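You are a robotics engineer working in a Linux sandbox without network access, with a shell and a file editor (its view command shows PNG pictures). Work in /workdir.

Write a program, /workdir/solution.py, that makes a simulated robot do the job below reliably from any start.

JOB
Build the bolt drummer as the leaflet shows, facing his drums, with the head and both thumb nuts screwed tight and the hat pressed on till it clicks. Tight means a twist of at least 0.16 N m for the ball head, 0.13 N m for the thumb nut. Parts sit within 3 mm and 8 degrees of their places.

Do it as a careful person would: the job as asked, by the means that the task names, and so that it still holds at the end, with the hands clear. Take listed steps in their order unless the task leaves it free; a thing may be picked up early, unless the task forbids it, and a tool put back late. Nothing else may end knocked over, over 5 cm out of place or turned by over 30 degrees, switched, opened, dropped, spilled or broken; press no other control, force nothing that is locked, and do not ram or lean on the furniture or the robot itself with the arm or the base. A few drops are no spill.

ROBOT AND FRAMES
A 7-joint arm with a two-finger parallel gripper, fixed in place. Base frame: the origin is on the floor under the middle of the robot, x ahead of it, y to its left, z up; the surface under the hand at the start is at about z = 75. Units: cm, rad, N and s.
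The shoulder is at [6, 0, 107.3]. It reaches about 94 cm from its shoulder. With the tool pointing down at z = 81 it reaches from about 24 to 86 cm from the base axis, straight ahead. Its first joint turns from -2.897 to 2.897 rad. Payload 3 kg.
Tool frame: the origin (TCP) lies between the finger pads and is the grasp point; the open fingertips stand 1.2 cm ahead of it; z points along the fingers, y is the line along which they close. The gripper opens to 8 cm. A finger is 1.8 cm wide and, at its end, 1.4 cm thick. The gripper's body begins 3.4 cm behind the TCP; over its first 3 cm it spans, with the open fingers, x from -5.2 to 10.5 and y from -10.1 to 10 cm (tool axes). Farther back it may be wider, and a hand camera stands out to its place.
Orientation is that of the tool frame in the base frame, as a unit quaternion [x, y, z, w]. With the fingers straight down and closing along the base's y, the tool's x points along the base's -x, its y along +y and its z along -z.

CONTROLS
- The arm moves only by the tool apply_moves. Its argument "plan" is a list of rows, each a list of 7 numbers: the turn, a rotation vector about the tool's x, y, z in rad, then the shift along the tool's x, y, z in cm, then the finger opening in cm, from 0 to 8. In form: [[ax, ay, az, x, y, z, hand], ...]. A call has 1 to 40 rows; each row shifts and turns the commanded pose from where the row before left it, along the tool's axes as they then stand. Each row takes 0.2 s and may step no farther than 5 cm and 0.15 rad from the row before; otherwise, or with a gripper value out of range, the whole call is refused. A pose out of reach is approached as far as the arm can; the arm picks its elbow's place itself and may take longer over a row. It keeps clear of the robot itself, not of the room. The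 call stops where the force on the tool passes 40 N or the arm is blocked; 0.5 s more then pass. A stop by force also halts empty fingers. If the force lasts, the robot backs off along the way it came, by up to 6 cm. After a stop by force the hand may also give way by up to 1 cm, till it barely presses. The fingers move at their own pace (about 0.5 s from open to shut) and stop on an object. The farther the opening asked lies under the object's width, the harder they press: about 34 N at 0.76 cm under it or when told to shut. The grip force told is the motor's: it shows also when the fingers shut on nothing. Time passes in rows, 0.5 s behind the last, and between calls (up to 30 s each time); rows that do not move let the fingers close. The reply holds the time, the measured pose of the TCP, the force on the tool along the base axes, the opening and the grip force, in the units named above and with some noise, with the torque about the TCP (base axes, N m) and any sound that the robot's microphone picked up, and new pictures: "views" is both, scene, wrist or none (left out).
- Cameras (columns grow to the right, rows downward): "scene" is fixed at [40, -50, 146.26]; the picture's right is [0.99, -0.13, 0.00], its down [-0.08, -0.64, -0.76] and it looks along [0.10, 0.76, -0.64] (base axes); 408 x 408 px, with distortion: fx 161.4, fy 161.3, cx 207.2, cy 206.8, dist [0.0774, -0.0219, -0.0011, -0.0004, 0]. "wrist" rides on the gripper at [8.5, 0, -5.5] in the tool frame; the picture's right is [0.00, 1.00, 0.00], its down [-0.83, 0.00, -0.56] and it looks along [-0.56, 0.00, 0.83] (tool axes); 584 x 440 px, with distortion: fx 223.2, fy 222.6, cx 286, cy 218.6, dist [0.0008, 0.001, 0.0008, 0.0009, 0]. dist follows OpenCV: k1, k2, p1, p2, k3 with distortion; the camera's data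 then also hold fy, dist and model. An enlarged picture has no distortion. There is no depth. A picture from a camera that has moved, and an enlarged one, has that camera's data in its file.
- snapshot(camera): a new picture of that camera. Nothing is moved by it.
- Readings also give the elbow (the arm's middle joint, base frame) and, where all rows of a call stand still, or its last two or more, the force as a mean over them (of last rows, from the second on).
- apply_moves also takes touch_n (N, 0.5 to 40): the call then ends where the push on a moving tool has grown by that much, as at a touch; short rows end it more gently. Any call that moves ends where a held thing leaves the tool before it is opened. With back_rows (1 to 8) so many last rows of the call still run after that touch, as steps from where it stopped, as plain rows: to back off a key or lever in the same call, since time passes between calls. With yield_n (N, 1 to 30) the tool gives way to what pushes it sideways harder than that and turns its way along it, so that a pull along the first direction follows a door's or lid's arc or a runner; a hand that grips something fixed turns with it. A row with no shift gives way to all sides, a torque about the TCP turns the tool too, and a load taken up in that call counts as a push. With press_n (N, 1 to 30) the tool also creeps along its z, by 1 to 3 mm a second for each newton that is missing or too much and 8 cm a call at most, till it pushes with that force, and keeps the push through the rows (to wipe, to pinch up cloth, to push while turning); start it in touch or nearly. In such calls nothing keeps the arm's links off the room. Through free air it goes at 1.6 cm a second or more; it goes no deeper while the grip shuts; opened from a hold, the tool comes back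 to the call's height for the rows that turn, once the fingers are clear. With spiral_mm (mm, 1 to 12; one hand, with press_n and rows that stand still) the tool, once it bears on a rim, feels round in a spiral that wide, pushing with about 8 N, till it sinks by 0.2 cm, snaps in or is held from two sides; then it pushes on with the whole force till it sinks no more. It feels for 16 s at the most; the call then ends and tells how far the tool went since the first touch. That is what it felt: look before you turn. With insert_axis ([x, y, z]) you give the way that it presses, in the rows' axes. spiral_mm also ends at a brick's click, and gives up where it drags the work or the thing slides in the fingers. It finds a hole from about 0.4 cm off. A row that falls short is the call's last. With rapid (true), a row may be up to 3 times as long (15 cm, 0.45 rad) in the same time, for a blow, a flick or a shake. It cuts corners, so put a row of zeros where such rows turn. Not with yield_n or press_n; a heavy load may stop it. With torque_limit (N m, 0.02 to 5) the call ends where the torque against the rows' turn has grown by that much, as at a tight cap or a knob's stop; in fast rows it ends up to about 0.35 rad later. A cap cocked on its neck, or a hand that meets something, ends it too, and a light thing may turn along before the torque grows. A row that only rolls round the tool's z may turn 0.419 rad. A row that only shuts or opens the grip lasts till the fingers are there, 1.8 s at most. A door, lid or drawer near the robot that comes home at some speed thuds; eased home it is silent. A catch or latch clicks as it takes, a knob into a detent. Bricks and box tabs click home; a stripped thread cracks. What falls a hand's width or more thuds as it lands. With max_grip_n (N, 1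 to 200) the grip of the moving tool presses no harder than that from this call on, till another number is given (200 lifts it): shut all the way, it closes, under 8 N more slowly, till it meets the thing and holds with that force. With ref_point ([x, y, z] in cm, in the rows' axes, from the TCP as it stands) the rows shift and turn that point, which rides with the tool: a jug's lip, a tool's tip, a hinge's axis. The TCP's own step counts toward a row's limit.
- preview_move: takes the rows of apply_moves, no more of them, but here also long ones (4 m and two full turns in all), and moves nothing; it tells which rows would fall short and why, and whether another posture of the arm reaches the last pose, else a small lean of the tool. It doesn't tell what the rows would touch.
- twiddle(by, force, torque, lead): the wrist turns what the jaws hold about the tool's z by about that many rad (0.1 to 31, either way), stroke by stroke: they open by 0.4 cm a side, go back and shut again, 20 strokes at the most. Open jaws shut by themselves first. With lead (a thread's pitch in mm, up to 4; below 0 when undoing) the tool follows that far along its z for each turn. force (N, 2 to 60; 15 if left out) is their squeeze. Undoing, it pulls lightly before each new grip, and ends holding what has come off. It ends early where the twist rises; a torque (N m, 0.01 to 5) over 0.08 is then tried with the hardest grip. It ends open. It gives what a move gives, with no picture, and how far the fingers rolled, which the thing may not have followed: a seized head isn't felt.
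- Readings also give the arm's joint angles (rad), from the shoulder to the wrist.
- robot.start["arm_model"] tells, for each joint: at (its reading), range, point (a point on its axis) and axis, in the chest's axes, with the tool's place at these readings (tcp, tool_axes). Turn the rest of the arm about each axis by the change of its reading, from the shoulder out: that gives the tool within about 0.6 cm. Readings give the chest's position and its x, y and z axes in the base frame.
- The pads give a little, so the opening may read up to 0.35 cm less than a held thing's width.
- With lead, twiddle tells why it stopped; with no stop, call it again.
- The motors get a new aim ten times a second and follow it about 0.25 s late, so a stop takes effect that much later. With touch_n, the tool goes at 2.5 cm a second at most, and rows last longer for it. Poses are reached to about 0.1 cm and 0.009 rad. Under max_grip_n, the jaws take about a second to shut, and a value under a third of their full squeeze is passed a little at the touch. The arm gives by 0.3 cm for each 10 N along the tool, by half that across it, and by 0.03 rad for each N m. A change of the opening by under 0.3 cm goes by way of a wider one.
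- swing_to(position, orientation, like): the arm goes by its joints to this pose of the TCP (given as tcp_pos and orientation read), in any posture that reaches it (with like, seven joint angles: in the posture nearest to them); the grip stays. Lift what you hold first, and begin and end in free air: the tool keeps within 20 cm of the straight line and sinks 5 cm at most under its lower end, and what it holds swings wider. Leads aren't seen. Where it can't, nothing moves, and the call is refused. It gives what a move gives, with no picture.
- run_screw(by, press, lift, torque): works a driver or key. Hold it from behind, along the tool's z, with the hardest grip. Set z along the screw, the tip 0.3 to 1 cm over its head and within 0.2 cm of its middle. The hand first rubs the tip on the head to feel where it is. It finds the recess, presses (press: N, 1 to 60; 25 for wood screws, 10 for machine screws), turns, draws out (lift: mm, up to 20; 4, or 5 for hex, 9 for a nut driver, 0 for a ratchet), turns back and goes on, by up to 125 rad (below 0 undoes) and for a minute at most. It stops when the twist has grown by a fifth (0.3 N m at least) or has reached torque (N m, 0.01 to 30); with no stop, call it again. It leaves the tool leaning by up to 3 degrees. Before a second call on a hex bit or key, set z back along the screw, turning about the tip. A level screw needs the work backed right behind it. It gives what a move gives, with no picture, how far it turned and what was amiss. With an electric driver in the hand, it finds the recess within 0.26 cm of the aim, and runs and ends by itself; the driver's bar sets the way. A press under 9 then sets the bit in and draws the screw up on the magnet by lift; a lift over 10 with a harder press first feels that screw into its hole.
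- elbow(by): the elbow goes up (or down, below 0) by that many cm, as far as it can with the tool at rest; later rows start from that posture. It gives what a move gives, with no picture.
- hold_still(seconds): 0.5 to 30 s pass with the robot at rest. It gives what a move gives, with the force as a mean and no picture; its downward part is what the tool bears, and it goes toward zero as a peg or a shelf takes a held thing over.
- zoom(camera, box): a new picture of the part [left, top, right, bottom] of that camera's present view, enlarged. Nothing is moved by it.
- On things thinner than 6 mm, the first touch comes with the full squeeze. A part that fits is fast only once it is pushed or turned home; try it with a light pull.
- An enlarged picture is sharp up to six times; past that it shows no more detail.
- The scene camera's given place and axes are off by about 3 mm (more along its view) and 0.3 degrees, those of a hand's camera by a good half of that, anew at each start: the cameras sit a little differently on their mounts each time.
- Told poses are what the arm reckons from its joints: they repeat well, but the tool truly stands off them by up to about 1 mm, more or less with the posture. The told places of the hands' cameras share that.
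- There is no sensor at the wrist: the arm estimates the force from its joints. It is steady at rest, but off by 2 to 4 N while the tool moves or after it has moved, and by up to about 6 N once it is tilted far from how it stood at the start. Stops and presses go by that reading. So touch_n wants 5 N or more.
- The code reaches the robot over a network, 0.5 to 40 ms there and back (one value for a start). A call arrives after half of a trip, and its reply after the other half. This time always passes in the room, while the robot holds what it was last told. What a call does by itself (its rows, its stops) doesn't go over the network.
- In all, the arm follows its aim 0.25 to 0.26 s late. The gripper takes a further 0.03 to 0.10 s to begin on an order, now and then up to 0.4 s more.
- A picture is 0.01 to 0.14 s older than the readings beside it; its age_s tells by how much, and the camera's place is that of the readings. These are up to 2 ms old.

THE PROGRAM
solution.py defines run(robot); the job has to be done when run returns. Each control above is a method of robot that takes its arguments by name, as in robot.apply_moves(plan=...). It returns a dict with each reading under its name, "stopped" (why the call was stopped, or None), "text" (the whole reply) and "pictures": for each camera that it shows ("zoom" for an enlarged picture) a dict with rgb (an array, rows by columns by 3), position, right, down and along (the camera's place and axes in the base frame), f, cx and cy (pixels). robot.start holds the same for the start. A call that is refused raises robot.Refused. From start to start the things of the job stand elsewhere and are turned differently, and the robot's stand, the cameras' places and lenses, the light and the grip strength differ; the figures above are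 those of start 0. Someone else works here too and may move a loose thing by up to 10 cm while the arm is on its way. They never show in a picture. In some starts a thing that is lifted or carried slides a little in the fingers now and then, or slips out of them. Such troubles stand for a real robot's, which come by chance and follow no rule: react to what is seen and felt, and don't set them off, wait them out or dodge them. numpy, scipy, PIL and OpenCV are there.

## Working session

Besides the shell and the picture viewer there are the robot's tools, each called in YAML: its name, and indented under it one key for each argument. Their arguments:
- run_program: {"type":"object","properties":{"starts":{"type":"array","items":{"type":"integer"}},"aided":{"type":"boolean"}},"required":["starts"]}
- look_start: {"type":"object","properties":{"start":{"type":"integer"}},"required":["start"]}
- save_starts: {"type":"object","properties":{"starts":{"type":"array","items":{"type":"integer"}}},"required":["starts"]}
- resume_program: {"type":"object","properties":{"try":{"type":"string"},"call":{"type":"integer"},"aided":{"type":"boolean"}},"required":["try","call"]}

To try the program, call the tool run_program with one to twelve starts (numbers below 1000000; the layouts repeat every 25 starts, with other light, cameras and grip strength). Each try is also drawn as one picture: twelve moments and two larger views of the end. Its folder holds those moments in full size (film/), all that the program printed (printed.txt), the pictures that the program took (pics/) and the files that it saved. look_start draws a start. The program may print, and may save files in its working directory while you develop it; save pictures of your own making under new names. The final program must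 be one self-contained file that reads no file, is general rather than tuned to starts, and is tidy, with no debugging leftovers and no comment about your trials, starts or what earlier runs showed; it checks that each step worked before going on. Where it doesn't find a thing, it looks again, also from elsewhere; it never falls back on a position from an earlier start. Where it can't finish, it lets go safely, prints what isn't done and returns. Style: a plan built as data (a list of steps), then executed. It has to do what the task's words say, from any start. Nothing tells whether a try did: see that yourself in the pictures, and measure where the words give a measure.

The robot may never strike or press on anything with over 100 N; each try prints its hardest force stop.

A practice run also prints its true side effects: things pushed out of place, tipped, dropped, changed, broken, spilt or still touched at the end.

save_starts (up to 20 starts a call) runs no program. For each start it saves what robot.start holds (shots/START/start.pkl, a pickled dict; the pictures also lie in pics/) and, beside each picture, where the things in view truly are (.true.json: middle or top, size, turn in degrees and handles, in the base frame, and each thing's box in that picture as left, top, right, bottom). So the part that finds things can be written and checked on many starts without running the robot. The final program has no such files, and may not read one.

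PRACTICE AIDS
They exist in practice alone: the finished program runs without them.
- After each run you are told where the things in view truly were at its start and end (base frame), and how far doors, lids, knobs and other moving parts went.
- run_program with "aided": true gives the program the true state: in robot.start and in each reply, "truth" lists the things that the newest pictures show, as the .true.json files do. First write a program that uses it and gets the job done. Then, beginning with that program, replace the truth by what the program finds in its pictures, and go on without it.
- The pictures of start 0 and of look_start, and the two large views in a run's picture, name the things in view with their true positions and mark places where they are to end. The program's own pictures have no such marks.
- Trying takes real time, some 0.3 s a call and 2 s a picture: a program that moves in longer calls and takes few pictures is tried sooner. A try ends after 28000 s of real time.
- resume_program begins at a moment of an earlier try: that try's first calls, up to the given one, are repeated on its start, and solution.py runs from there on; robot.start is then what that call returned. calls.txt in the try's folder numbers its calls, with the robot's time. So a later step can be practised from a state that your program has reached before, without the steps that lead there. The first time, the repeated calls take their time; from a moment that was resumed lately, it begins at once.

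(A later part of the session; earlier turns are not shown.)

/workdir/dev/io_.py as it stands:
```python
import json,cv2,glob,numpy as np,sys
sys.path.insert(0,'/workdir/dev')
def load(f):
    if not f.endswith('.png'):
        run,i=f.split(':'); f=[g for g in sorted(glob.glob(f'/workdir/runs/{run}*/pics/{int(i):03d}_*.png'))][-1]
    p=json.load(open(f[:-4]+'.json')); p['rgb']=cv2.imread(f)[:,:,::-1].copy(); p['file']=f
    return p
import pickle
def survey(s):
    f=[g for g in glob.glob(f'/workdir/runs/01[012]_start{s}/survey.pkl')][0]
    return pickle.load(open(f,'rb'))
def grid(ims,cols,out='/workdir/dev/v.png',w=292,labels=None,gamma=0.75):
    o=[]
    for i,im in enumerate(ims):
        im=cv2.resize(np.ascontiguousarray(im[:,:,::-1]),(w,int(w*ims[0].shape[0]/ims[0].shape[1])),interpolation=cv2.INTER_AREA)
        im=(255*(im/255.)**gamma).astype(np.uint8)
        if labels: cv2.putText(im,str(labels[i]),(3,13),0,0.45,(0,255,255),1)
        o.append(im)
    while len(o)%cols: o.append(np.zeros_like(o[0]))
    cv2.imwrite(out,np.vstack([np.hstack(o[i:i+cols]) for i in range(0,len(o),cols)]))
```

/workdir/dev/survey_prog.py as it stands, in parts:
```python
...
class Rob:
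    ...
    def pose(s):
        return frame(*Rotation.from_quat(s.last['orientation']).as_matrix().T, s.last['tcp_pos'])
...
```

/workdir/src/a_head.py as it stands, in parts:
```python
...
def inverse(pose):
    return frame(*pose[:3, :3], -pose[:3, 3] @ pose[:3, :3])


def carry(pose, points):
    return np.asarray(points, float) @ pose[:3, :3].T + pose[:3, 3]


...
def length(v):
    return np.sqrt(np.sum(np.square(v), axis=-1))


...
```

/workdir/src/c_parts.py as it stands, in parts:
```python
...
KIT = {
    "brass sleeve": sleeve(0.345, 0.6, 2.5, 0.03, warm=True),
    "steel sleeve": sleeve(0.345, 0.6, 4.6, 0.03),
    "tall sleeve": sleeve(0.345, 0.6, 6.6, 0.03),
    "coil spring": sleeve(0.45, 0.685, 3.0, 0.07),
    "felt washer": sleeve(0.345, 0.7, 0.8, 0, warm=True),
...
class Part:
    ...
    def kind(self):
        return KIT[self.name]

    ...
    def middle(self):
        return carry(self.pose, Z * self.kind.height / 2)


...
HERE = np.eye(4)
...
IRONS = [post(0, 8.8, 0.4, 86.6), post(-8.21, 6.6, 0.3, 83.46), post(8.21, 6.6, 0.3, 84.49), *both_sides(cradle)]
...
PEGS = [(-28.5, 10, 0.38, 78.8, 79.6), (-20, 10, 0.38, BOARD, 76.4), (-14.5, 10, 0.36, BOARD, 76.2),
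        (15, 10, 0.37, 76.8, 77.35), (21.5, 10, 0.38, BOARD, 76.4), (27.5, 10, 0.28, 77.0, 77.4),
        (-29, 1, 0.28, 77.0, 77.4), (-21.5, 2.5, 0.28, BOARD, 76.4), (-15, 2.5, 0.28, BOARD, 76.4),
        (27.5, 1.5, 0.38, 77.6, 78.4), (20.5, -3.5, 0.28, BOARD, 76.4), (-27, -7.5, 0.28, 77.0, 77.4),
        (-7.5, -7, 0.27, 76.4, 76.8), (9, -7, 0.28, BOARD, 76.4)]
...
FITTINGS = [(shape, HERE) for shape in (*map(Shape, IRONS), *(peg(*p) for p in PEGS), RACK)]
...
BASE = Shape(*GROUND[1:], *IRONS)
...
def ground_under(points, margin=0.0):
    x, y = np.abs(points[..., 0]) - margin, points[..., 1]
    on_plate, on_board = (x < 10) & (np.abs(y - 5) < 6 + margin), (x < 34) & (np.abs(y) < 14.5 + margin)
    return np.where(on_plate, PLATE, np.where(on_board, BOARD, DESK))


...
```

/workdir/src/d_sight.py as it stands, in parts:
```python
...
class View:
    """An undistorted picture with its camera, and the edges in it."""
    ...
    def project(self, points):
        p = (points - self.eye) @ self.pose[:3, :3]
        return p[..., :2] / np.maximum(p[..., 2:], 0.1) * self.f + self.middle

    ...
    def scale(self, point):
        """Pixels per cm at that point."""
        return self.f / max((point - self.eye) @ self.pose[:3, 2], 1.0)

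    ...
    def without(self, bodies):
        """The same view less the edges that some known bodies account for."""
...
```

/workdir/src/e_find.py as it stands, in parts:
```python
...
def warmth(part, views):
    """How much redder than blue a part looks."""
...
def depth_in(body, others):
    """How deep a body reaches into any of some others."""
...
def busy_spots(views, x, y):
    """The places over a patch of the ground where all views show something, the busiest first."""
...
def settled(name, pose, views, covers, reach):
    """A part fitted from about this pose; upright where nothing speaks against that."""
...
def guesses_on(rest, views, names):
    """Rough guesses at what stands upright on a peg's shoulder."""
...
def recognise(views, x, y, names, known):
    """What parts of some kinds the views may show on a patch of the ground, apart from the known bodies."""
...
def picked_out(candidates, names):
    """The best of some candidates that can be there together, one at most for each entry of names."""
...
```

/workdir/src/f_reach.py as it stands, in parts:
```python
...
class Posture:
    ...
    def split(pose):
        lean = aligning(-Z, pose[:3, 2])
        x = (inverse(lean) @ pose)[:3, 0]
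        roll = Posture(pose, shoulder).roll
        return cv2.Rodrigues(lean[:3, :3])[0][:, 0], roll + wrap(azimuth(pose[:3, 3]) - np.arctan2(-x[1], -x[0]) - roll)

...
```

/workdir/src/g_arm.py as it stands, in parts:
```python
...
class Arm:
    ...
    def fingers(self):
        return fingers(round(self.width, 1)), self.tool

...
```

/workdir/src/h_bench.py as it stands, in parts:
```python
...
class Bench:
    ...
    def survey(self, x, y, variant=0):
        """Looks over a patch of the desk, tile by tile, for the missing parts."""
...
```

run_program:
  starts: [0,2,4,5,7,13,16,18]
  aided: true

```text
start 0: the program ran to its end; ended at 69 s after 59 calls; force stops 0; side effects: none; picture: runs/027_start0/film.png
truly, at the start (base frame, cm): long nut middle [36.5, 65.3, 76.5], turned 12.0 degrees; wide washer middle [52.7, 35.7, 76.9], turned -45.0 degrees; leg nut middle [26.8, 73.3, 75.9], turned -142.0 degrees; coil spring middle [59.7, 32.7, 77.1], turned 103.0 degrees; arm nut middle [53.9, 19.3, 77.3], turned -45.0 degrees; small cymbal middle [15.2, 60.5, 76.9], turned -45.0 degrees; felt washer middle [24.7, 39.6, 76.8], turned -45.0 degrees; small cymbal middle [61.5, 26.9, 76.9], turned -45.0 degrees; tall sleeve middle [21.6, 56.2, 78.9], turned -45.0 degrees; large cymbal middle [10.6, 53.0, 76.9], turned -45.0 degrees; brass sleeve middle [33.5, 35.2, 76.8], turned -61.0 degrees; brass sleeve middle [15.6, 49.2, 76.8], turned -109.0 degrees; copper drum middle [35.9, 11.3, 75.8], turned -153.0 degrees; six-sided drum middle [7.8, 60.7, 76.3], turned -6.0 degrees; ball bearing middle [24.5, 23.0, 75.6], turned 133.0 degrees; ball head middle [40.9, 60.3, 76.5], turned -173.0 degrees
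truly, at the end (base frame, cm): wide washer middle [52.7, 35.7, 76.9], turned -45.0 degrees; coil spring middle [59.7, 32.7, 77.1], turned 103.0 degrees; arm nut middle [53.9, 19.3, 77.3], turned -45.0 degrees; steel sleeve middle [47.0, 22.3, 77.9], turned -45.0 degrees; small cymbal middle [61.5, 26.9, 76.9], turned -45.0 degrees; large cymbal middle [10.6, 53.0, 76.9], turned -45.0 degrees; copper drum middle [35.9, 11.3, 75.8], turned -153.0 degrees; ball bearing middle [24.5, 23.0, 75.6], turned 133.0 degrees; ball head middle [40.9, 60.3, 76.5], turned -173.0 degrees; thumb nut middle [44.0, 28.3, 76.1], turned -145.0 degrees; thumb nut middle [51.4, 27.4, 76.1], turned -89.0 degrees; kitchen scale middle [80.6, 21.2, 75.9], turned -45.0 degrees; kitchen scale tare button middle [78.4, 11.2, 76.9], slid to -0.0 (shut 0.0, open 0.2); drummer leaflet middle [63.5, 46.4, 88.3], turned -45.0 degrees; dock copy button middle [91.4, 36.2, 80.2], slid to -0.0 (shut 0.0, open 0.2); drive dock middle [90.5, 41.0, 77.6], turned -45.0 degrees
truly, parts that move: kitchen scale tare button slides from 0 (shut) to 2 (open) mm: -0 at the start, -0 to -0 on the way, -0 at the end; dock copy button slides from 0 (shut) to 2 (open) mm: -0 at the start, -0 to -0 on the way, -0 at the end
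[34.993 39.277  0.065] [1.033, -0.365, -0.319, 2.594, -0.145, 0.895, 0.017] 10.2
[0.702, 0.415, -0.401, 1.679, 0.178, 1.084, -0.543] 68.6

start 2: the program ran to its end; ended at 69 s after 59 calls; force stops 0; side effects: none; picture: runs/027_start2/film.png
truly, at the start (base frame, cm): long nut middle [40.4, 71.6, 77.1], turned -91.0 degrees; wide washer middle [66.8, 49.9, 76.9], turned -45.0 degrees; leg nut middle [32.1, 79.3, 76.5], turned 117.0 degrees; coil spring middle [74.3, 45.3, 77.1], turned 106.0 degrees; arm nut middle [66.8, 38.2, 77.6], turned 130.0 degrees; steel sleeve middle [61.2, 36.4, 77.9], turned -45.0 degrees; small cymbal middle [29.3, 74.6, 76.9], turned -45.0 degrees; felt washer middle [38.9, 53.7, 76.8], turned -45.0 degrees; small cymbal middle [75.7, 41.0, 76.9], turned -45.0 degrees; tall sleeve middle [35.7, 70.4, 78.9], turned -45.0 degrees; large cymbal middle [24.7, 67.2, 76.9], turned -45.0 degrees; brass sleeve middle [59.1, 26.9, 76.8], turned -129.0 degrees; copper drum middle [35.7, 41.4, 75.8], turned -101.0 degrees; six-sided drum middle [27.6, 58.5, 76.4], turned 4.0 degrees; ball bearing middle [53.1, 24.9, 77.0], turned -44.0 degrees; ball head middle [54.0, 72.0, 76.2], turned 124.0 degrees
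truly, at the end (base frame, cm): long nut middle [40.4, 71.6, 77.1], turned -91.0 degrees; wide washer middle [66.8, 49.9, 76.9], turned -45.0 degrees; leg nut middle [32.1, 79.3, 76.5], turned 117.0 degrees; coil spring middle [74.3, 45.3, 77.1], turned 106.0 degrees; arm nut middle [66.8, 38.2, 77.6], turned 130.0 degrees; steel sleeve middle [61.2, 36.4, 77.9], turned -45.0 degrees; small cymbal middle [29.3, 74.6, 76.9], turned -45.0 degrees; small cymbal middle [75.7, 41.0, 76.9], turned -45.0 degrees; tall sleeve middle [35.7, 70.4, 78.9], turned -45.0 degrees; large cymbal middle [24.7, 67.2, 76.9], turned -45.0 degrees; brass sleeve middle [59.1, 26.9, 76.8], turned -129.0 degrees; copper drum middle [35.7, 41.4, 75.8], turned -101.0 degrees; six-sided drum middle [27.6, 58.5, 76.4], turned 4.0 degrees; ball head middle [54.0, 72.0, 76.2], turned 124.0 degrees; steel hat middle [54.1, 32.9, 76.2], turned 73.0 degrees; kitchen scale tare button middle [92.6, 25.4, 76.9], slid to -0.0 (shut 0.0, open 0.2)
truly, parts that move: kitchen scale tare button slides from 0 (shut) to 2 (open) mm: -0 at the start, -0 to -0 on the way, -0 at the end
[49.084 53.482  0.168] [0.52, 0.25, 0.251, 1.892, -0.072, 1.009, 0.035] 9.8
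[0.374, 0.778, 0.115, 1.051, -0.077, 1.319, -0.323] 68.5

start 4: the program ran to its end; ended at 68 s after 59 calls; force stops 0; side effects: none; picture: runs/027_start4/film.png
truly, at the start (base frame, cm): long nut middle [27.1, 67.2, 77.1], turned -51.0 degrees; wide washer middle [59.7, 35.7, 76.9], turned -45.0 degrees; leg nut middle [44.7, 60.8, 75.9], turned -125.0 degrees; coil spring middle [66.9, 22.9, 77.1], turned 167.0 degrees; arm nut middle [60.7, 17.8, 77.6], turned -127.0 degrees; steel sleeve middle [54.1, 22.3, 77.9], turned -45.0 degrees; small cymbal middle [22.2, 60.5, 76.9], turned -45.0 degrees; felt washer middle [31.8, 39.6, 76.8], turned -45.0 degrees; small cymbal middle [68.6, 26.9, 76.9], turned -45.0 degrees; tall sleeve middle [28.6, 56.2, 78.9], turned -45.0 degrees; large cymbal middle [17.7, 53.0, 76.9], turned -45.0 degrees; brass sleeve middle [22.8, 41.2, 76.8], turned 12.0 degrees; brass sleeve middle [38.8, 19.3, 75.6], turned 135.0 degrees; copper drum middle [28.3, 42.9, 76.4], turned 93.0 degrees; six-sided drum middle [38.0, 23.9, 76.4], turned 144.0 degrees; ball bearing middle [46.6, 10.5, 75.6], turned -88.0 degrees
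truly, at the end (base frame, cm): wide washer middle [59.7, 35.7, 76.9], turned -45.0 degrees; leg nut middle [44.7, 60.8, 75.9], turned -125.0 degrees; coil spring middle [66.9, 22.9, 77.1], turned 167.0 degrees; arm nut middle [60.7, 17.8, 77.6], turned -127.0 degrees; small cymbal middle [22.2, 60.5, 76.9], turned -45.0 degrees; small cymbal middle [68.6, 26.9, 76.9], turned -45.0 degrees; large cymbal middle [17.7, 53.0, 76.9], turned -45.0 degrees; copper drum middle [28.3, 42.9, 76.4], turned 93.0 degrees; six-sided drum middle [38.0, 23.9, 76.4], turned 144.0 degrees; ball bearing middle [46.6, 10.5, 75.6], turned -88.0 degrees; ball head middle [41.0, 67.3, 76.5], turned -115.0 degrees; steel hat middle [54.0, 27.6, 76.2], turned -157.0 degrees; kitchen scale middle [87.7, 21.2, 75.9], turned -45.0 degrees; kitchen scale tare button middle [85.5, 11.3, 76.9], slid to -0.0 (shut 0.0, open 0.2); drummer leaflet middle [70.6, 46.5, 88.3], turned -45.0 degrees; dock copy button middle [98.4, 36.2, 80.2], slid to -0.0 (shut 0.0, open 0.2)
truly, parts that move: kitchen scale tare button slides from 0 (shut) to 2 (open) mm: -0 at the start, -0 to -0 on the way, -0 at the end; dock copy button slides from 0 (shut) to 2 (open) mm: -0 at the start, -0 to -0 on the way, -0 at the end
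[4.2019e+01 3.9155e+01 3.9000e-02] [0.962, -0.194, -0.346, 2.431, -0.086, 0.892, -0.099] 9.8
[0.599, 0.644, -0.389, 1.323, 0.241, 1.216, -0.585] 68.1

start 5: the program crashed; ended at 19 s after 12 calls; force stops 0; side effects: none; picture: runs/027_start5/film.png
truly, at the start (base frame, cm): long nut middle [19.6, 64.9, 75.8], turned -4.0 degrees; wide washer middle [47.0, 57.5, 76.9], turned 0.0 degrees; leg nut middle [10.2, 56.7, 76.5], turned -152.0 degrees; coil spring middle [58.0, 53.5, 77.1], turned 76.0 degrees; arm nut middle [55.9, 31.6, 77.4], turned 98.0 degrees; steel sleeve middle [52.5, 44.0, 77.9], turned 0.0 degrees; small cymbal middle [3.0, 48.5, 76.9], turned 0.0 degrees; felt washer middle [24.5, 40.5, 76.8], turned 0.0 degrees; small cymbal middle [59.5, 57.5, 76.9], turned 0.0 degrees; tall sleeve middle [10.5, 50.0, 78.9], turned 0.0 degrees; large cymbal middle [5.0, 40.0, 76.9], turned 0.0 degrees; brass sleeve middle [12.8, 31.5, 75.6], turned 0.0 degrees; brass sleeve middle [19.8, 53.0, 76.8], turned -176.0 degrees; copper drum middle [18.5, 31.3, 75.8], turned 63.0 degrees; six-sided drum middle [16.2, 47.8, 76.4], turned -63.0 degrees; ball bearing middle [42.5, 33.7, 77.6], turned 167.0 degrees
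truly, at the end (base frame, cm): long nut middle [19.6, 64.9, 75.8], turned -4.0 degrees; wide washer middle [47.0, 57.5, 76.9], turned 0.0 degrees; leg nut middle [10.2, 56.7, 76.5], turned -152.0 degrees; coil spring middle [58.0, 53.5, 77.1], turned 76.0 degrees; arm nut middle [55.9, 31.6, 77.4], turned 98.0 degrees; steel sleeve middle [52.5, 44.0, 77.9], turned 0.0 degrees; small cymbal middle [3.0, 48.5, 76.9], turned 0.0 degrees; felt washer middle [24.5, 40.5, 76.8], turned 0.0 degrees; small cymbal middle [59.5, 57.5, 76.9], turned 0.0 degrees; tall sleeve middle [10.5, 50.0, 78.9], turned 0.0 degrees; large cymbal middle [5.0, 40.0, 76.9], turned 0.0 degrees; brass sleeve middle [12.8, 31.5, 75.6], turned 0.0 degrees; brass sleeve middle [19.8, 53.0, 76.8], turned -176.0 degrees; copper drum middle [18.5, 31.3, 75.8], turned 63.0 degrees; six-sided drum middle [16.2, 47.8, 76.4], turned -63.0 degrees; ball bearing middle [42.5, 33.7, 77.6], turned 167.0 degrees
[32.053 47.494  0.163] [1.127, 0.058, -0.305, 2.154, 0.019, 0.935, -0.757] 9.5
Traceback (most recent call last):
  File "solution.py", line 1282, in run
    bench.survey(*WHOLE_DESK); print(arm.reading['joint angles'],arm.reading['clock'])
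    ~~~~~~~~~~~~^^^^^^^^^^^^^
  File "solution.py", line 1252, in survey
    self.arm.travel(station, self.room())
    ~~~~~~~~~~~~~~~^^^^^^^^^^^^^^^^^^^^^^
  File "solution.py", line 1130, in travel
    raise Setback("the arm falls short of its aim")
<run_path>.Setback: the arm falls short of its aim

start 7: the program ran to its end; ended at 70 s after 59 calls; force stops 0; side effects: none; picture: runs/027_start7/film.png
truly, at the start (base frame, cm): long nut middle [41.4, 73.4, 77.1], turned -118.0 degrees; wide washer middle [66.8, 42.8, 76.9], turned -45.0 degrees; leg nut middle [35.0, 72.5, 77.9], turned -44.0 degrees; coil spring middle [68.4, 37.4, 77.1], turned -127.0 degrees; arm nut middle [46.8, 29.7, 77.1], turned -135.0 degrees; steel sleeve middle [61.2, 29.4, 77.9], turned -45.0 degrees; small cymbal middle [29.3, 67.5, 76.9], turned -45.0 degrees; felt washer middle [38.9, 46.7, 76.8], turned -45.0 degrees; small cymbal middle [75.6, 34.0, 76.9], turned -45.0 degrees; tall sleeve middle [35.7, 63.3, 78.9], turned -45.0 degrees; large cymbal middle [24.7, 60.1, 76.9], turned -45.0 degrees; brass sleeve middle [30.3, 45.1, 76.8], turned -96.0 degrees; brass sleeve middle [66.7, 33.3, 76.8], turned -74.0 degrees; copper drum middle [67.0, 27.3, 76.4], turned -28.0 degrees; six-sided drum middle [33.0, 60.2, 76.4], turned 151.0 degrees; ball bearing middle [48.5, 19.8, 77.0], turned -120.0 degrees
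truly, at the end (base frame, cm): long nut middle [41.4, 73.4, 77.1], turned -118.0 degrees; wide washer middle [66.8, 42.8, 76.9], turned -45.0 degrees; leg nut middle [35.0, 72.5, 77.9], turned -44.0 degrees; coil spring middle [68.4, 37.4, 77.1], turned -127.0 degrees; arm nut middle [46.8, 29.7, 77.1], turned -135.0 degrees; steel sleeve middle [61.2, 29.4, 77.9], turned -45.0 degrees; small cymbal middle [29.3, 67.5, 76.9], turned -45.0 degrees; small cymbal middle [75.6, 34.0, 76.9], turned -45.0 degrees; tall sleeve middle [35.7, 63.3, 78.9], turned -45.0 degrees; large cymbal middle [24.7, 60.1, 76.9], turned -45.0 degrees; brass sleeve middle [30.3, 45.1, 76.8], turned -96.0 degrees; brass sleeve middle [66.7, 33.3, 76.8], turned -74.0 degrees; copper drum middle [67.0, 27.3, 76.4], turned -28.0 degrees; six-sided drum middle [33.0, 60.2, 76.4], turned 151.0 degrees; ball bearing middle [48.5, 19.8, 77.0], turned -120.0 degrees; ball head middle [48.8, 66.1, 77.1], turned 81.0 degrees
[49.111 46.298  0.126] [1.018, 0.12, -0.38, 2.079, 0.054, 0.953, -0.157] 10.1
[0.621, 0.792, -0.426, 1.086, 0.312, 1.316, -0.552] 69.8

start 13: the program ran to its end; ended at 68 s after 59 calls; force stops 0; side effects: none; picture: runs/027_start13/film.png
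truly, at the start (base frame, cm): long nut middle [48.7, 57.2, 75.8], turned -40.0 degrees; wide washer middle [59.8, 35.7, 76.9], turned -45.0 degrees; leg nut middle [28.5, 64.0, 76.5], turned 160.0 degrees; coil spring middle [61.8, 29.4, 77.1], turned -146.0 degrees; arm nut middle [61.0, 19.3, 77.3], turned -45.0 degrees; steel sleeve middle [54.1, 22.3, 77.9], turned -45.0 degrees; small cymbal middle [22.3, 60.5, 76.9], turned -45.0 degrees; felt washer middle [31.8, 39.6, 76.8], turned -45.0 degrees; small cymbal middle [68.6, 26.9, 76.9], turned -45.0 degrees; tall sleeve middle [28.6, 56.2, 78.9], turned -45.0 degrees; large cymbal middle [17.7, 53.0, 76.9], turned -45.0 degrees; brass sleeve middle [12.5, 56.8, 76.8], turned -24.0 degrees; brass sleeve middle [63.2, 24.6, 76.8], turned -92.0 degrees; copper drum middle [24.8, 43.3, 76.4], turned 38.0 degrees; six-sided drum middle [33.7, 22.6, 75.8], turned -174.0 degrees; ball bearing middle [56.5, 26.0, 77.6], turned 131.0 degrees
truly, at the end (base frame, cm): long nut middle [48.7, 57.2, 75.8], turned -40.0 degrees; wide washer middle [59.8, 35.7, 76.9], turned -45.0 degrees; leg nut middle [28.5, 64.0, 76.5], turned 160.0 degrees; coil spring middle [61.8, 29.4, 77.1], turned -146.0 degrees; arm nut middle [61.0, 19.3, 77.3], turned -45.0 degrees; steel sleeve middle [54.1, 22.3, 77.9], turned -45.0 degrees; small cymbal middle [22.3, 60.5, 76.9], turned -45.0 degrees; small cymbal middle [68.6, 26.9, 76.9], turned -45.0 degrees; tall sleeve middle [28.6, 56.2, 78.9], turned -45.0 degrees; large cymbal middle [17.7, 53.0, 76.9], turned -45.0 degrees; brass sleeve middle [12.5, 56.8, 76.8], turned -24.0 degrees; brass sleeve middle [63.2, 24.6, 76.8], turned -92.0 degrees; copper drum middle [24.8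, 43.3, 76.4], turned 38.0 degrees; six-sided drum middle [33.7, 22.6, 75.8], turned -174.0 degrees; ball bearing middle [56.5, 26.0, 77.6], turned 131.0 degrees; ball head middle [43.8, 63.2, 76.5], turned -75.0 degrees
[42.093 39.248  0.151] [0.541, -0.168, 0.073, 2.417, 0.017, 0.892, -0.202] 8.8
[0.269, 0.618, 0.072, 1.319, -0.04, 1.204, -0.44] 67.7

start 16: the program ran to its end; ended at 69 s after 59 calls; force stops 0; side effects: none; picture: runs/027_start16/film.png
truly, at the start (base frame, cm): long nut middle [41.6, 74.7, 76.5], turned 138.0 degrees; wide washer middle [52.7, 49.9, 76.9], turned -45.0 degrees; leg nut middle [30.3, 80.7, 76.1], turned 135.0 degrees; coil spring middle [56.6, 43.3, 77.1], turned 160.0 degrees; arm nut middle [44.9, 22.6, 77.1], turned -3.0 degrees; steel sleeve middle [47.0, 36.4, 77.9], turned -45.0 degrees; small cymbal middle [15.2, 74.6, 76.9], turned -45.0 degrees; felt washer middle [24.7, 53.7, 76.8], turned -45.0 degrees; small cymbal middle [61.5, 41.0, 76.9], turned -45.0 degrees; tall sleeve middle [21.6, 70.4, 78.9], turned -45.0 degrees; large cymbal middle [10.6, 67.2, 76.9], turned -45.0 degrees; brass sleeve middle [17.0, 61.7, 76.8], turned 33.0 degrees; brass sleeve middle [37.7, 27.2, 75.6], turned 134.0 degrees; copper drum middle [15.6, 51.7, 76.3], turned 133.0 degrees; six-sided drum middle [24.9, 47.2, 76.4], turned 179.0 degrees; ball bearing middle [30.3, 49.6, 77.6], turned -157.0 degrees
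truly, at the end (base frame, cm): long nut middle [41.6, 74.7, 76.5], turned 138.0 degrees; wide washer middle [52.7, 49.9, 76.9], turned -45.0 degrees; coil spring middle [56.6, 43.3, 77.1], turned 160.0 degrees; small cymbal middle [61.5, 41.0, 76.9], turned -45.0 degrees; ball bearing middle [30.3, 49.6, 77.6], turned -157.0 degrees; steel hat middle [48.9, 47.5, 76.2], turned 130.0 degrees; kitchen scale middle [80.6, 35.4, 75.9], turned -45.0 degrees; kitchen scale tare button middle [78.4, 25.4, 76.9], slid to -0.0 (shut 0.0, open 0.2); drummer leaflet middle [63.5, 60.6, 88.3], turned -45.0 degrees; dock copy button middle [91.4, 50.3, 80.2], slid to -0.0 (shut 0.0, open 0.2); drive dock middle [90.5, 55.2, 77.6], turned -45.0 degrees; steel plinth middle [38.5, 56.9, 81.1], turned -45.0 degrees
truly, parts that move: kitchen scale tare button slides from 0 (shut) to 2 (open) mm: -0 at the start, -0 to -0 on the way, -0 at the end; dock copy button slides from 0 (shut) to 2 (open) mm: -0 at the start, -0 to -0 on the way, -0 at the end
[3.4959e+01 5.3302e+01 4.0000e-03] [1.159, -0.049, -0.229, 2.279, -0.012, 0.911, 0.169] 10.5
[0.864, 0.639, -0.447, 1.353, 0.278, 1.215, -0.384] 68.5

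start 18: the program ran to its end; ended at 68 s after 59 calls; force stops 0; side effects: none; picture: runs/027_start18/film.png
truly, at the start (base frame, cm): long nut middle [84.7, 41.9, 75.8], turned 91.0 degrees; leg nut middle [80.9, 34.5, 76.2], turned -108.0 degrees; coil spring middle [75.0, -6.9, 77.1], turned -177.0 degrees; arm nut middle [66.7, -14.5, 77.3], turned -90.0 degrees; steel sleeve middle [64.0, -7.5, 77.9], turned -90.0 degrees; small cymbal middle [68.5, 42.0, 76.9], turned -90.0 degrees; felt washer middle [60.5, 20.5, 76.8], turned -90.0 degrees; small cymbal middle [77.5, -14.5, 76.9], turned -90.0 degrees; tall sleeve middle [70.0, 34.5, 78.9], turned -90.0 degrees; large cymbal middle [60.0, 40.0, 76.9], turned -90.0 degrees; brass sleeve middle [64.9, 27.3, 76.8], turned -69.0 degrees; brass sleeve middle [63.8, 17.6, 76.8], turned 13.0 degrees; copper drum middle [48.4, -5.9, 75.8], turned 107.0 degrees; six-sided drum middle [51.4, 22.8, 75.8], turned 159.0 degrees; ball bearing middle [50.0, -11.7, 77.0], turned 78.0 degrees; ball head middle [72.6, 30.9, 77.1], turned 91.0 degrees
truly, at the end (base frame, cm): wide washer middle [77.5, -2.0, 76.9], turned -90.0 degrees; coil spring middle [75.0, -6.9, 77.1], turned -177.0 degrees; arm nut middle [66.7, -14.5, 77.3], turned -90.0 degrees; small cymbal middle [77.5, -14.5, 76.9], turned -90.0 degrees; tall sleeve middle [70.0, 34.5, 78.9], turned -90.0 degrees; large cymbal middle [60.0, 40.0, 76.9], turned -90.0 degrees; copper drum middle [48.4, -5.9, 75.8], turned 107.0 degrees; six-sided drum middle [51.4, 22.8, 75.8], turned 159.0 degrees; ball bearing middle [50.0, -11.7, 77.0], turned 78.0 degrees; kitchen scale middle [87.0, -32.0, 75.9], turned -90.0 degrees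; kitchen scale tare button middle [78.4, -37.5, 76.9], slid to -0.0 (shut 0.0, open 0.2); drummer leaflet middle [92.8, -2.1, 88.3], turned -90.0 degrees; dock copy button middle [105.2, -29.0, 80.2], slid to -0.0 (shut 0.0, open 0.2); drive dock middle [108.0, -25.0, 77.6], turned -90.0 degrees; steel plinth middle [72.5, 13.0, 81.1], turned -90.0 degrees
truly, parts that move: kitchen scale tare button slides from 0 (shut) to 2 (open) mm: -0 at the start, -0 to -0 on the way, -0 at the end; dock copy button slides from 0 (shut) to 2 (open) mm: -0 at the start, -0 to -0 on the way, -0 at the end
[6.7389e+01 1.2996e+01 6.4000e-02] [0.307, 0.047, -0.227, 2.164, 0.017, 0.934, 0.07] 8.6
[-0.134, 0.808, -0.269, 1.025, 0.201, 1.328, -0.368] 67.8
```

```bash
cd /workdir && export OMP_NUM_THREADS=1 OPENBLAS_NUM_THREADS=1 && cat >> dev/lib.py <<'EOF'
NAMES=list(KIT)+['brass sleeve','small cymbal','thumb nut']
def data2(s):
    f=sorted(glob.glob(f'/workdir/runs/*_start{s}/survey.pkl'))[-1]; d=pickle.load(open(f,'rb'))
    d['tiles']=[(a,b,[View(p,pose,[(fingers(8.0),t)]) for p,pose,t in vs]) for a,b,vs in d['tiles']]
    T=[]
    for t in d['things']+survey(s%25)['things']:
        n={'steel hat':'hat'}.get(t['name'],t['name']); c=carry(inverse(d['origin']),t['centre'])
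        if n in KIT and not any(o[0]==n and length(o[1]-c)<1.5 for o in T): T.append((n,c,t['tilt']))
    d['truth']=T; return d
EOF
cat > dev/tfind.py <<'EOF'
exec(open('/workdir/dev/lib.py').read())
import time
for s in map(int,sys.argv[1:]):
    d=data2(s); t0=time.time(); cands=[]; sure=[]; n=[0]
    g0=guesses_about
    def guesses_about(*a): n[0]+=1; return g0(*a)
    for a,b,vs in d['tiles']:
        f=recognise(vs,a,b,sorted(set(NAMES)),[p.body for p in sure]); cands+=f
        for p in f: p.warm=warmth(p,vs)
        sure=[p for p in picked_out(cands,NAMES) if p.certain]
    guesses_about=g0
    parts=picked_out(cands,NAMES); T=d['truth']; used=set(); line=[]
    print('== start',s,'time',round(time.time()-t0,1),'spots',n[0],'parts',len(parts),'truth',len(T))
    for p in parts:
        c=carry(p.pose,p.kind.shape.centre); m=[i for i,t in enumerate(T) if t[0]==p.name and length(t[1]-c)<.7]; used|=set(m)
        tilt=np.degrees(np.arccos(np.clip(abs(p.pose[2,2]) if p.kind.flips else p.pose[2,2],-1,1)))
        rival=max([q for q in cands if q.name!=p.name and length(q.middle-p.middle)<1.5],key=lambda q:q.worth,default=None)
        tt=T[m[0]][2] if m else 0; tt=min(tt,180-tt) if p.kind.flips else tt
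        if not m or not p.certain or (abs(tilt-tt)>3 and p.name!='ball bearing') or (rival and rival.worth>.6*p.worth):
            print('ok ' if m else 'BAD',f'{p.name:15s}',c.round(1),f'tilt {tilt:.0f}/{tt} sup {p.support:.2f} proof {p.proof:.1f} warm {p.warm:.2f}',rival and (rival.name,round(rival.worth/p.worth,2)))
    for i,t in enumerate(T):
        if i not in used: print('MISS',t[0],t[1].round(1),t[2])
    pickle.dump([(p.name,p.pose) for p in parts],open(f'/workdir/dev/parts{s}.pkl','wb'))
EOF
(timeout 560 python3 dev/tfind.py 3 0 2 4 > /tmp/a.txt 2>&1 &  timeout 560 python3 dev/tfind.py 5 7 13 16 18 > /tmp/b.txt 2>&1; wait); cat /tmp/a.txt /tmp/b.txt
```

```text
== start 3 time 49.2 spots 32 parts 19 truth 18
ok  hat             [19.3  0.9 76.2] tilt 0/0 sup 0.64 proof 26.9 warm -0.03 ('wide washer', 0.64)
ok  six-sided drum  [ -6.  -15.2  76.2] tilt 16/18 sup 0.66 proof 23.2 warm -0.01 ('copper drum', 0.74)
ok  copper drum     [ 5.6 -6.8 76.4] tilt 180/0 sup 0.50 proof 16.5 warm 0.02 ('six-sided drum', 0.54)
ok  felt washer     [-7.5 -7.  76.8] tilt 4/0 sup 0.70 proof 10.6 warm 0.42 None
BAD thumb nut       [  3.2 -15.4  75.8] tilt 7/0 sup 0.52 proof 12.6 warm -0.03 None
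BAD thumb nut       [24.1  5.1 76.3] tilt 0/0 sup 0.48 proof 11.5 warm 0.01 None
MISS ball head [-12.5  19.1  76.4] 0
== start 0 time 30.5 spots 19 parts 19 truth 17
BAD hat             [ -1.1 -11.2  76.2] tilt 0/0 sup 0.72 proof 31.2 warm -0.06 ('wide washer', 0.58)
ok  felt washer     [-7.5 -7.  76.8] tilt 5/0 sup 0.83 proof 13.1 warm 0.41 ('brass sleeve', 0.09)
BAD thumb nut       [14.1 -1.4 76.1] tilt 0/0 sup 0.58 proof 15.0 warm 0.00 None
ok  copper drum     [ 20.4 -19.1  75.9] tilt 180/0 sup 0.52 proof 15.7 warm 0.01 ('six-sided drum', 0.79)
BAD thumb nut       [20.   3.2 76.2] tilt 0/0 sup 0.57 proof 14.1 warm -0.01 None
ok  six-sided drum  [-34.4  -4.   76.1] tilt 13/21 sup 0.42 proof 13.5 warm -0.03 None
MISS ball head [-10.7  19.   76.4] 0
== start 2 time 54.5 spots 40 parts 17 truth 18
ok  six-sided drum  [-18.9 -11.5  76.4] tilt 0/0 sup 0.52 proof 16.5 warm -0.00 ('copper drum', 0.69)
ok  hat             [ 18.  -11.2  76.1] tilt 0/0 sup 0.50 proof 16.0 warm -0.03 ('wide washer', 0.69)
ok  wide washer     [15.1  9.8 77. ] tilt 4/0 sup 0.49 proof 10.3 warm -0.00 None
BAD thumb nut       [ 13.1 -17.7  75.6] tilt 8/0 sup 0.48 proof 10.3 warm 0.03 None
ok  copper drum     [ -1.1 -18.1  75.8] tilt 180/0 sup 0.42 proof 11.7 warm -0.02 ('hat', 1.0)
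BAD thumb nut       [-20.  -17.1  75.6] tilt 0/0 sup 0.44 proof 9.6 warm -0.02 None
ok  long nut        [-19.    6.8  77. ] tilt 0/0 sup 0.39 proof 9.9 warm -0.21 None
ok  brass sleeve    [ 25.8 -11.9  76.9] tilt 1/0 sup 0.50 proof 7.2 warm 0.27 None
ok  coil spring     [23.6 11.9 77.1] tilt 0/0 sup 0.51 proof 6.8 warm -0.05 None
ok  felt washer     [-7.4 -6.8 76.7] tilt 3/0 sup 0.55 proof 6.1 warm 0.42 None
ok  steel sleeve    [20.6 -3.8 77.9] tilt 0/0 sup 0.39 proof 8.3 warm -0.24 None
ok  ball bearing    [ 22.9 -17.5  76.9] tilt 88/0 sup 0.32 proof 7.3 warm 0.06 ('coil spring', 0.29)
MISS small cymbal [-28.9   1.2  76.7] 0
MISS large cymbal [-27.   -7.3  76.7] 0
MISS ball head [-9.5 16.7 76. ] 79
== start 4 time 46.9 spots 34 parts 20 truth 18
ok  hat             [16.7  0.2 76.2] tilt 0/0 sup 0.67 proof 28.1 warm -0.05 ('wide washer', 0.64)
ok  copper drum     [-12.3  -7.1  76.5] tilt 176/0 sup 0.61 proof 21.9 warm -0.00 ('six-sided drum', 0.52)
BAD thumb nut       [-5.1 -3.6 76.2] tilt 0/0 sup 0.61 proof 15.5 warm -0.05 None
BAD thumb nut       [ -3.  -12.6  76.2] tilt 0/0 sup 0.56 proof 14.4 warm -0.03 None
ok  ball head       [-20.7  19.2  76.2] tilt 143/0 sup 0.33 proof 4.5 warm 0.01 ('coil spring', 1.2)
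Traceback (most recent call last):
  File "/workdir/dev/tfind.py", line 4, in <module>
    d=data2(s); t0=time.time(); cands=[]; sure=[]; n=[0]
  File "<string>", line 76, in data2
KeyError: 'tiles'
```

```bash
cd /workdir && export OMP_NUM_THREADS=1 OPENBLAS_NUM_THREADS=1 && cat > dev/tone.py <<'EOF'
exec(open('/workdir/dev/lib.py').read())
ims=[]
for arg in sys.argv[1:]:
    s,name=arg.split(':'); d=data2(int(s)); name=name.replace('_',' ')
    n,c,tilt=[t for t in d['truth'] if t[0]==name][0]
    for a,b,vs in d['tiles']:
        if a[0]-.5<c[0]<a[1]+.5 and b[0]-.5<c[1]<b[1]+.5:
            W=[v.without([(BASE,HERE),*FITTINGS[len(IRONS):]]) for v in vs]
            sp=[p for p in busy_spots(W,a,b) if length((p-c)[:2])<2.5]; print(arg,c.round(1),'scale',round(vs[0].scale(c),1),'grain',vs[0].grain,'spots',np.round(sp,1).tolist())
            gs=guesses_about(sp[0] if sp else c,W,[name]) if 'cymbal' not in name else guesses_on(np.array([*min(PEGS,key=lambda p:length(p[:2]-c[:2]))[:2],77.0]),vs,[name])
            for g in gs[:1]:
                p=settled(name,g[1],vs,FITTINGS,.4); cl=carry(p.pose,p.kind.shape.cloud)
                print('  rough',round(g[2],1),p.middle.round(1),p.pose[:3,2].round(2),round(p.support,2),round(p.proof,1),'warm',round(warmth(p,vs),2),'h',(cl[:,2]-ground_under(cl)).min().round(2),'depth',round(depth_in(p.body,FITTINGS),2))
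            for v in vs:
                u=v.project(c); ims.append(cv2.getRectSubPix(v.rgb,(130,130),(float(u[0]),float(u[1]))))
            break
grid(ims,6,w=200)
EOF
python3 dev/tone.py 3:ball_head 0:ball_head 2:ball_head 2:small_cymbal 2:large_cymbal 2:copper_drum 0:copper_drum 2:ball_bearing 0:six-sided_drum; cat runs/027_start5/calls.txt | cut -c1-200 | tail -3
```

```text
3:ball_head [-12.5  19.1  76.4] scale 17.8 grain 0.3267461 spots [[-12.8, 18.6, 77.0]]
  rough 8.8 [-12.6  19.1  76.5] [ 0.15  0.68 -0.71] 0.26 2.1 warm 0.04 h 0.15 depth 0.0
0:ball_head [-10.7  19.   76.4] scale 17.1 grain 0.09220977 spots [[-10.8, 18.8, 76.3]]
  rough 13.2 [-10.7  19.   76.3] [ 0.3   0.58 -0.75] 0.27 1.3 warm 0.02 h -0.07 depth 0.0
2:ball_head [-9.5 16.7 76. ] scale 18.5 grain 0.20815445 spots [[-9.8, 15.8, 76.3]]
  rough 5.3 [-9.6 16.5 76.2] [0.07 0.98 0.18] 0.27 2.1 warm 0.04 h -0.02 depth 0.0
2:small_cymbal [-28.9   1.2  76.7] scale 18.8 grain 0.16533831 spots [[-30.2, 2.2, 76.2], [-28.8, 2.2, 76.2], [-27.5, 1.5, 76.9], [-28.8, -0.8, 79.2]]
  rough 20.8 [-29.1   1.3  76.9] [ 0. -0.  1.] 0.47 13.0 warm 0.47 h 1.08 depth 0.26
2:large_cymbal [-27.   -7.3  76.7] scale 16.5 grain 0.16715412 spots [[-28.8, -9.0, 76.2], [-29.0, -8.0, 76.2], [-27.0, -7.0, 76.9]]
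  rough 24.1 [-27.1  -7.2  76.9] [ 0. -0.  1.] 0.56 22.0 warm 0.5 h 1.04 depth 0.23
2:copper_drum [ -1.1 -18.   75.6] scale 19.4 grain 0.1488977 spots [[-1.2, -19.2, 75.6], [-2.5, -18.2, 76.3], [-2.0, -16.7, 75.6]]
  rough 36.5 [ -1.1 -18.1  75.8] [ 0. -0. -1.] 0.42 11.7 warm -0.02 h 0.04 depth 0.0
0:copper_drum [ 20.4 -19.1  75.7] scale 19.6 grain 0.07832396 spots [[20.8, -20.2, 75.6], [20.0, -17.7, 75.6], [19.0, -19.0, 76.3]]
  rough 32.7 [ 20.4 -19.1  75.9] [-0.  0. -1.] 0.52 15.7 warm 0.01 h 0.09 depth 0.0
2:ball_bearing [ 22.9 -17.6  76.8] scale 19.8 grain 0.15139516 spots [[22.2, -17.7, 76.3]]
  rough 12.2 [ 22.9 -17.5  76.9] [-0.01  1.    0.04] 0.32 7.3 warm 0.06 h -0.1 depth 0.0
0:six-sided_drum [-34.4  -4.1  76.2] scale 19.9 grain 0.10200146 spots [[-34.2, -2.5, 75.6], [-32.8, -3.8, 76.2], [-35.0, -5.0, 75.6]]
  rough 26.7 [-34.4  -4.   76. ] [-0.22 -0.05  0.97] 0.41 12.2 warm -0.03 h -0.22 depth 0.0
10 9.5 s zoom
11 9.5 s zoom
12 18.6 s apply_moves
```

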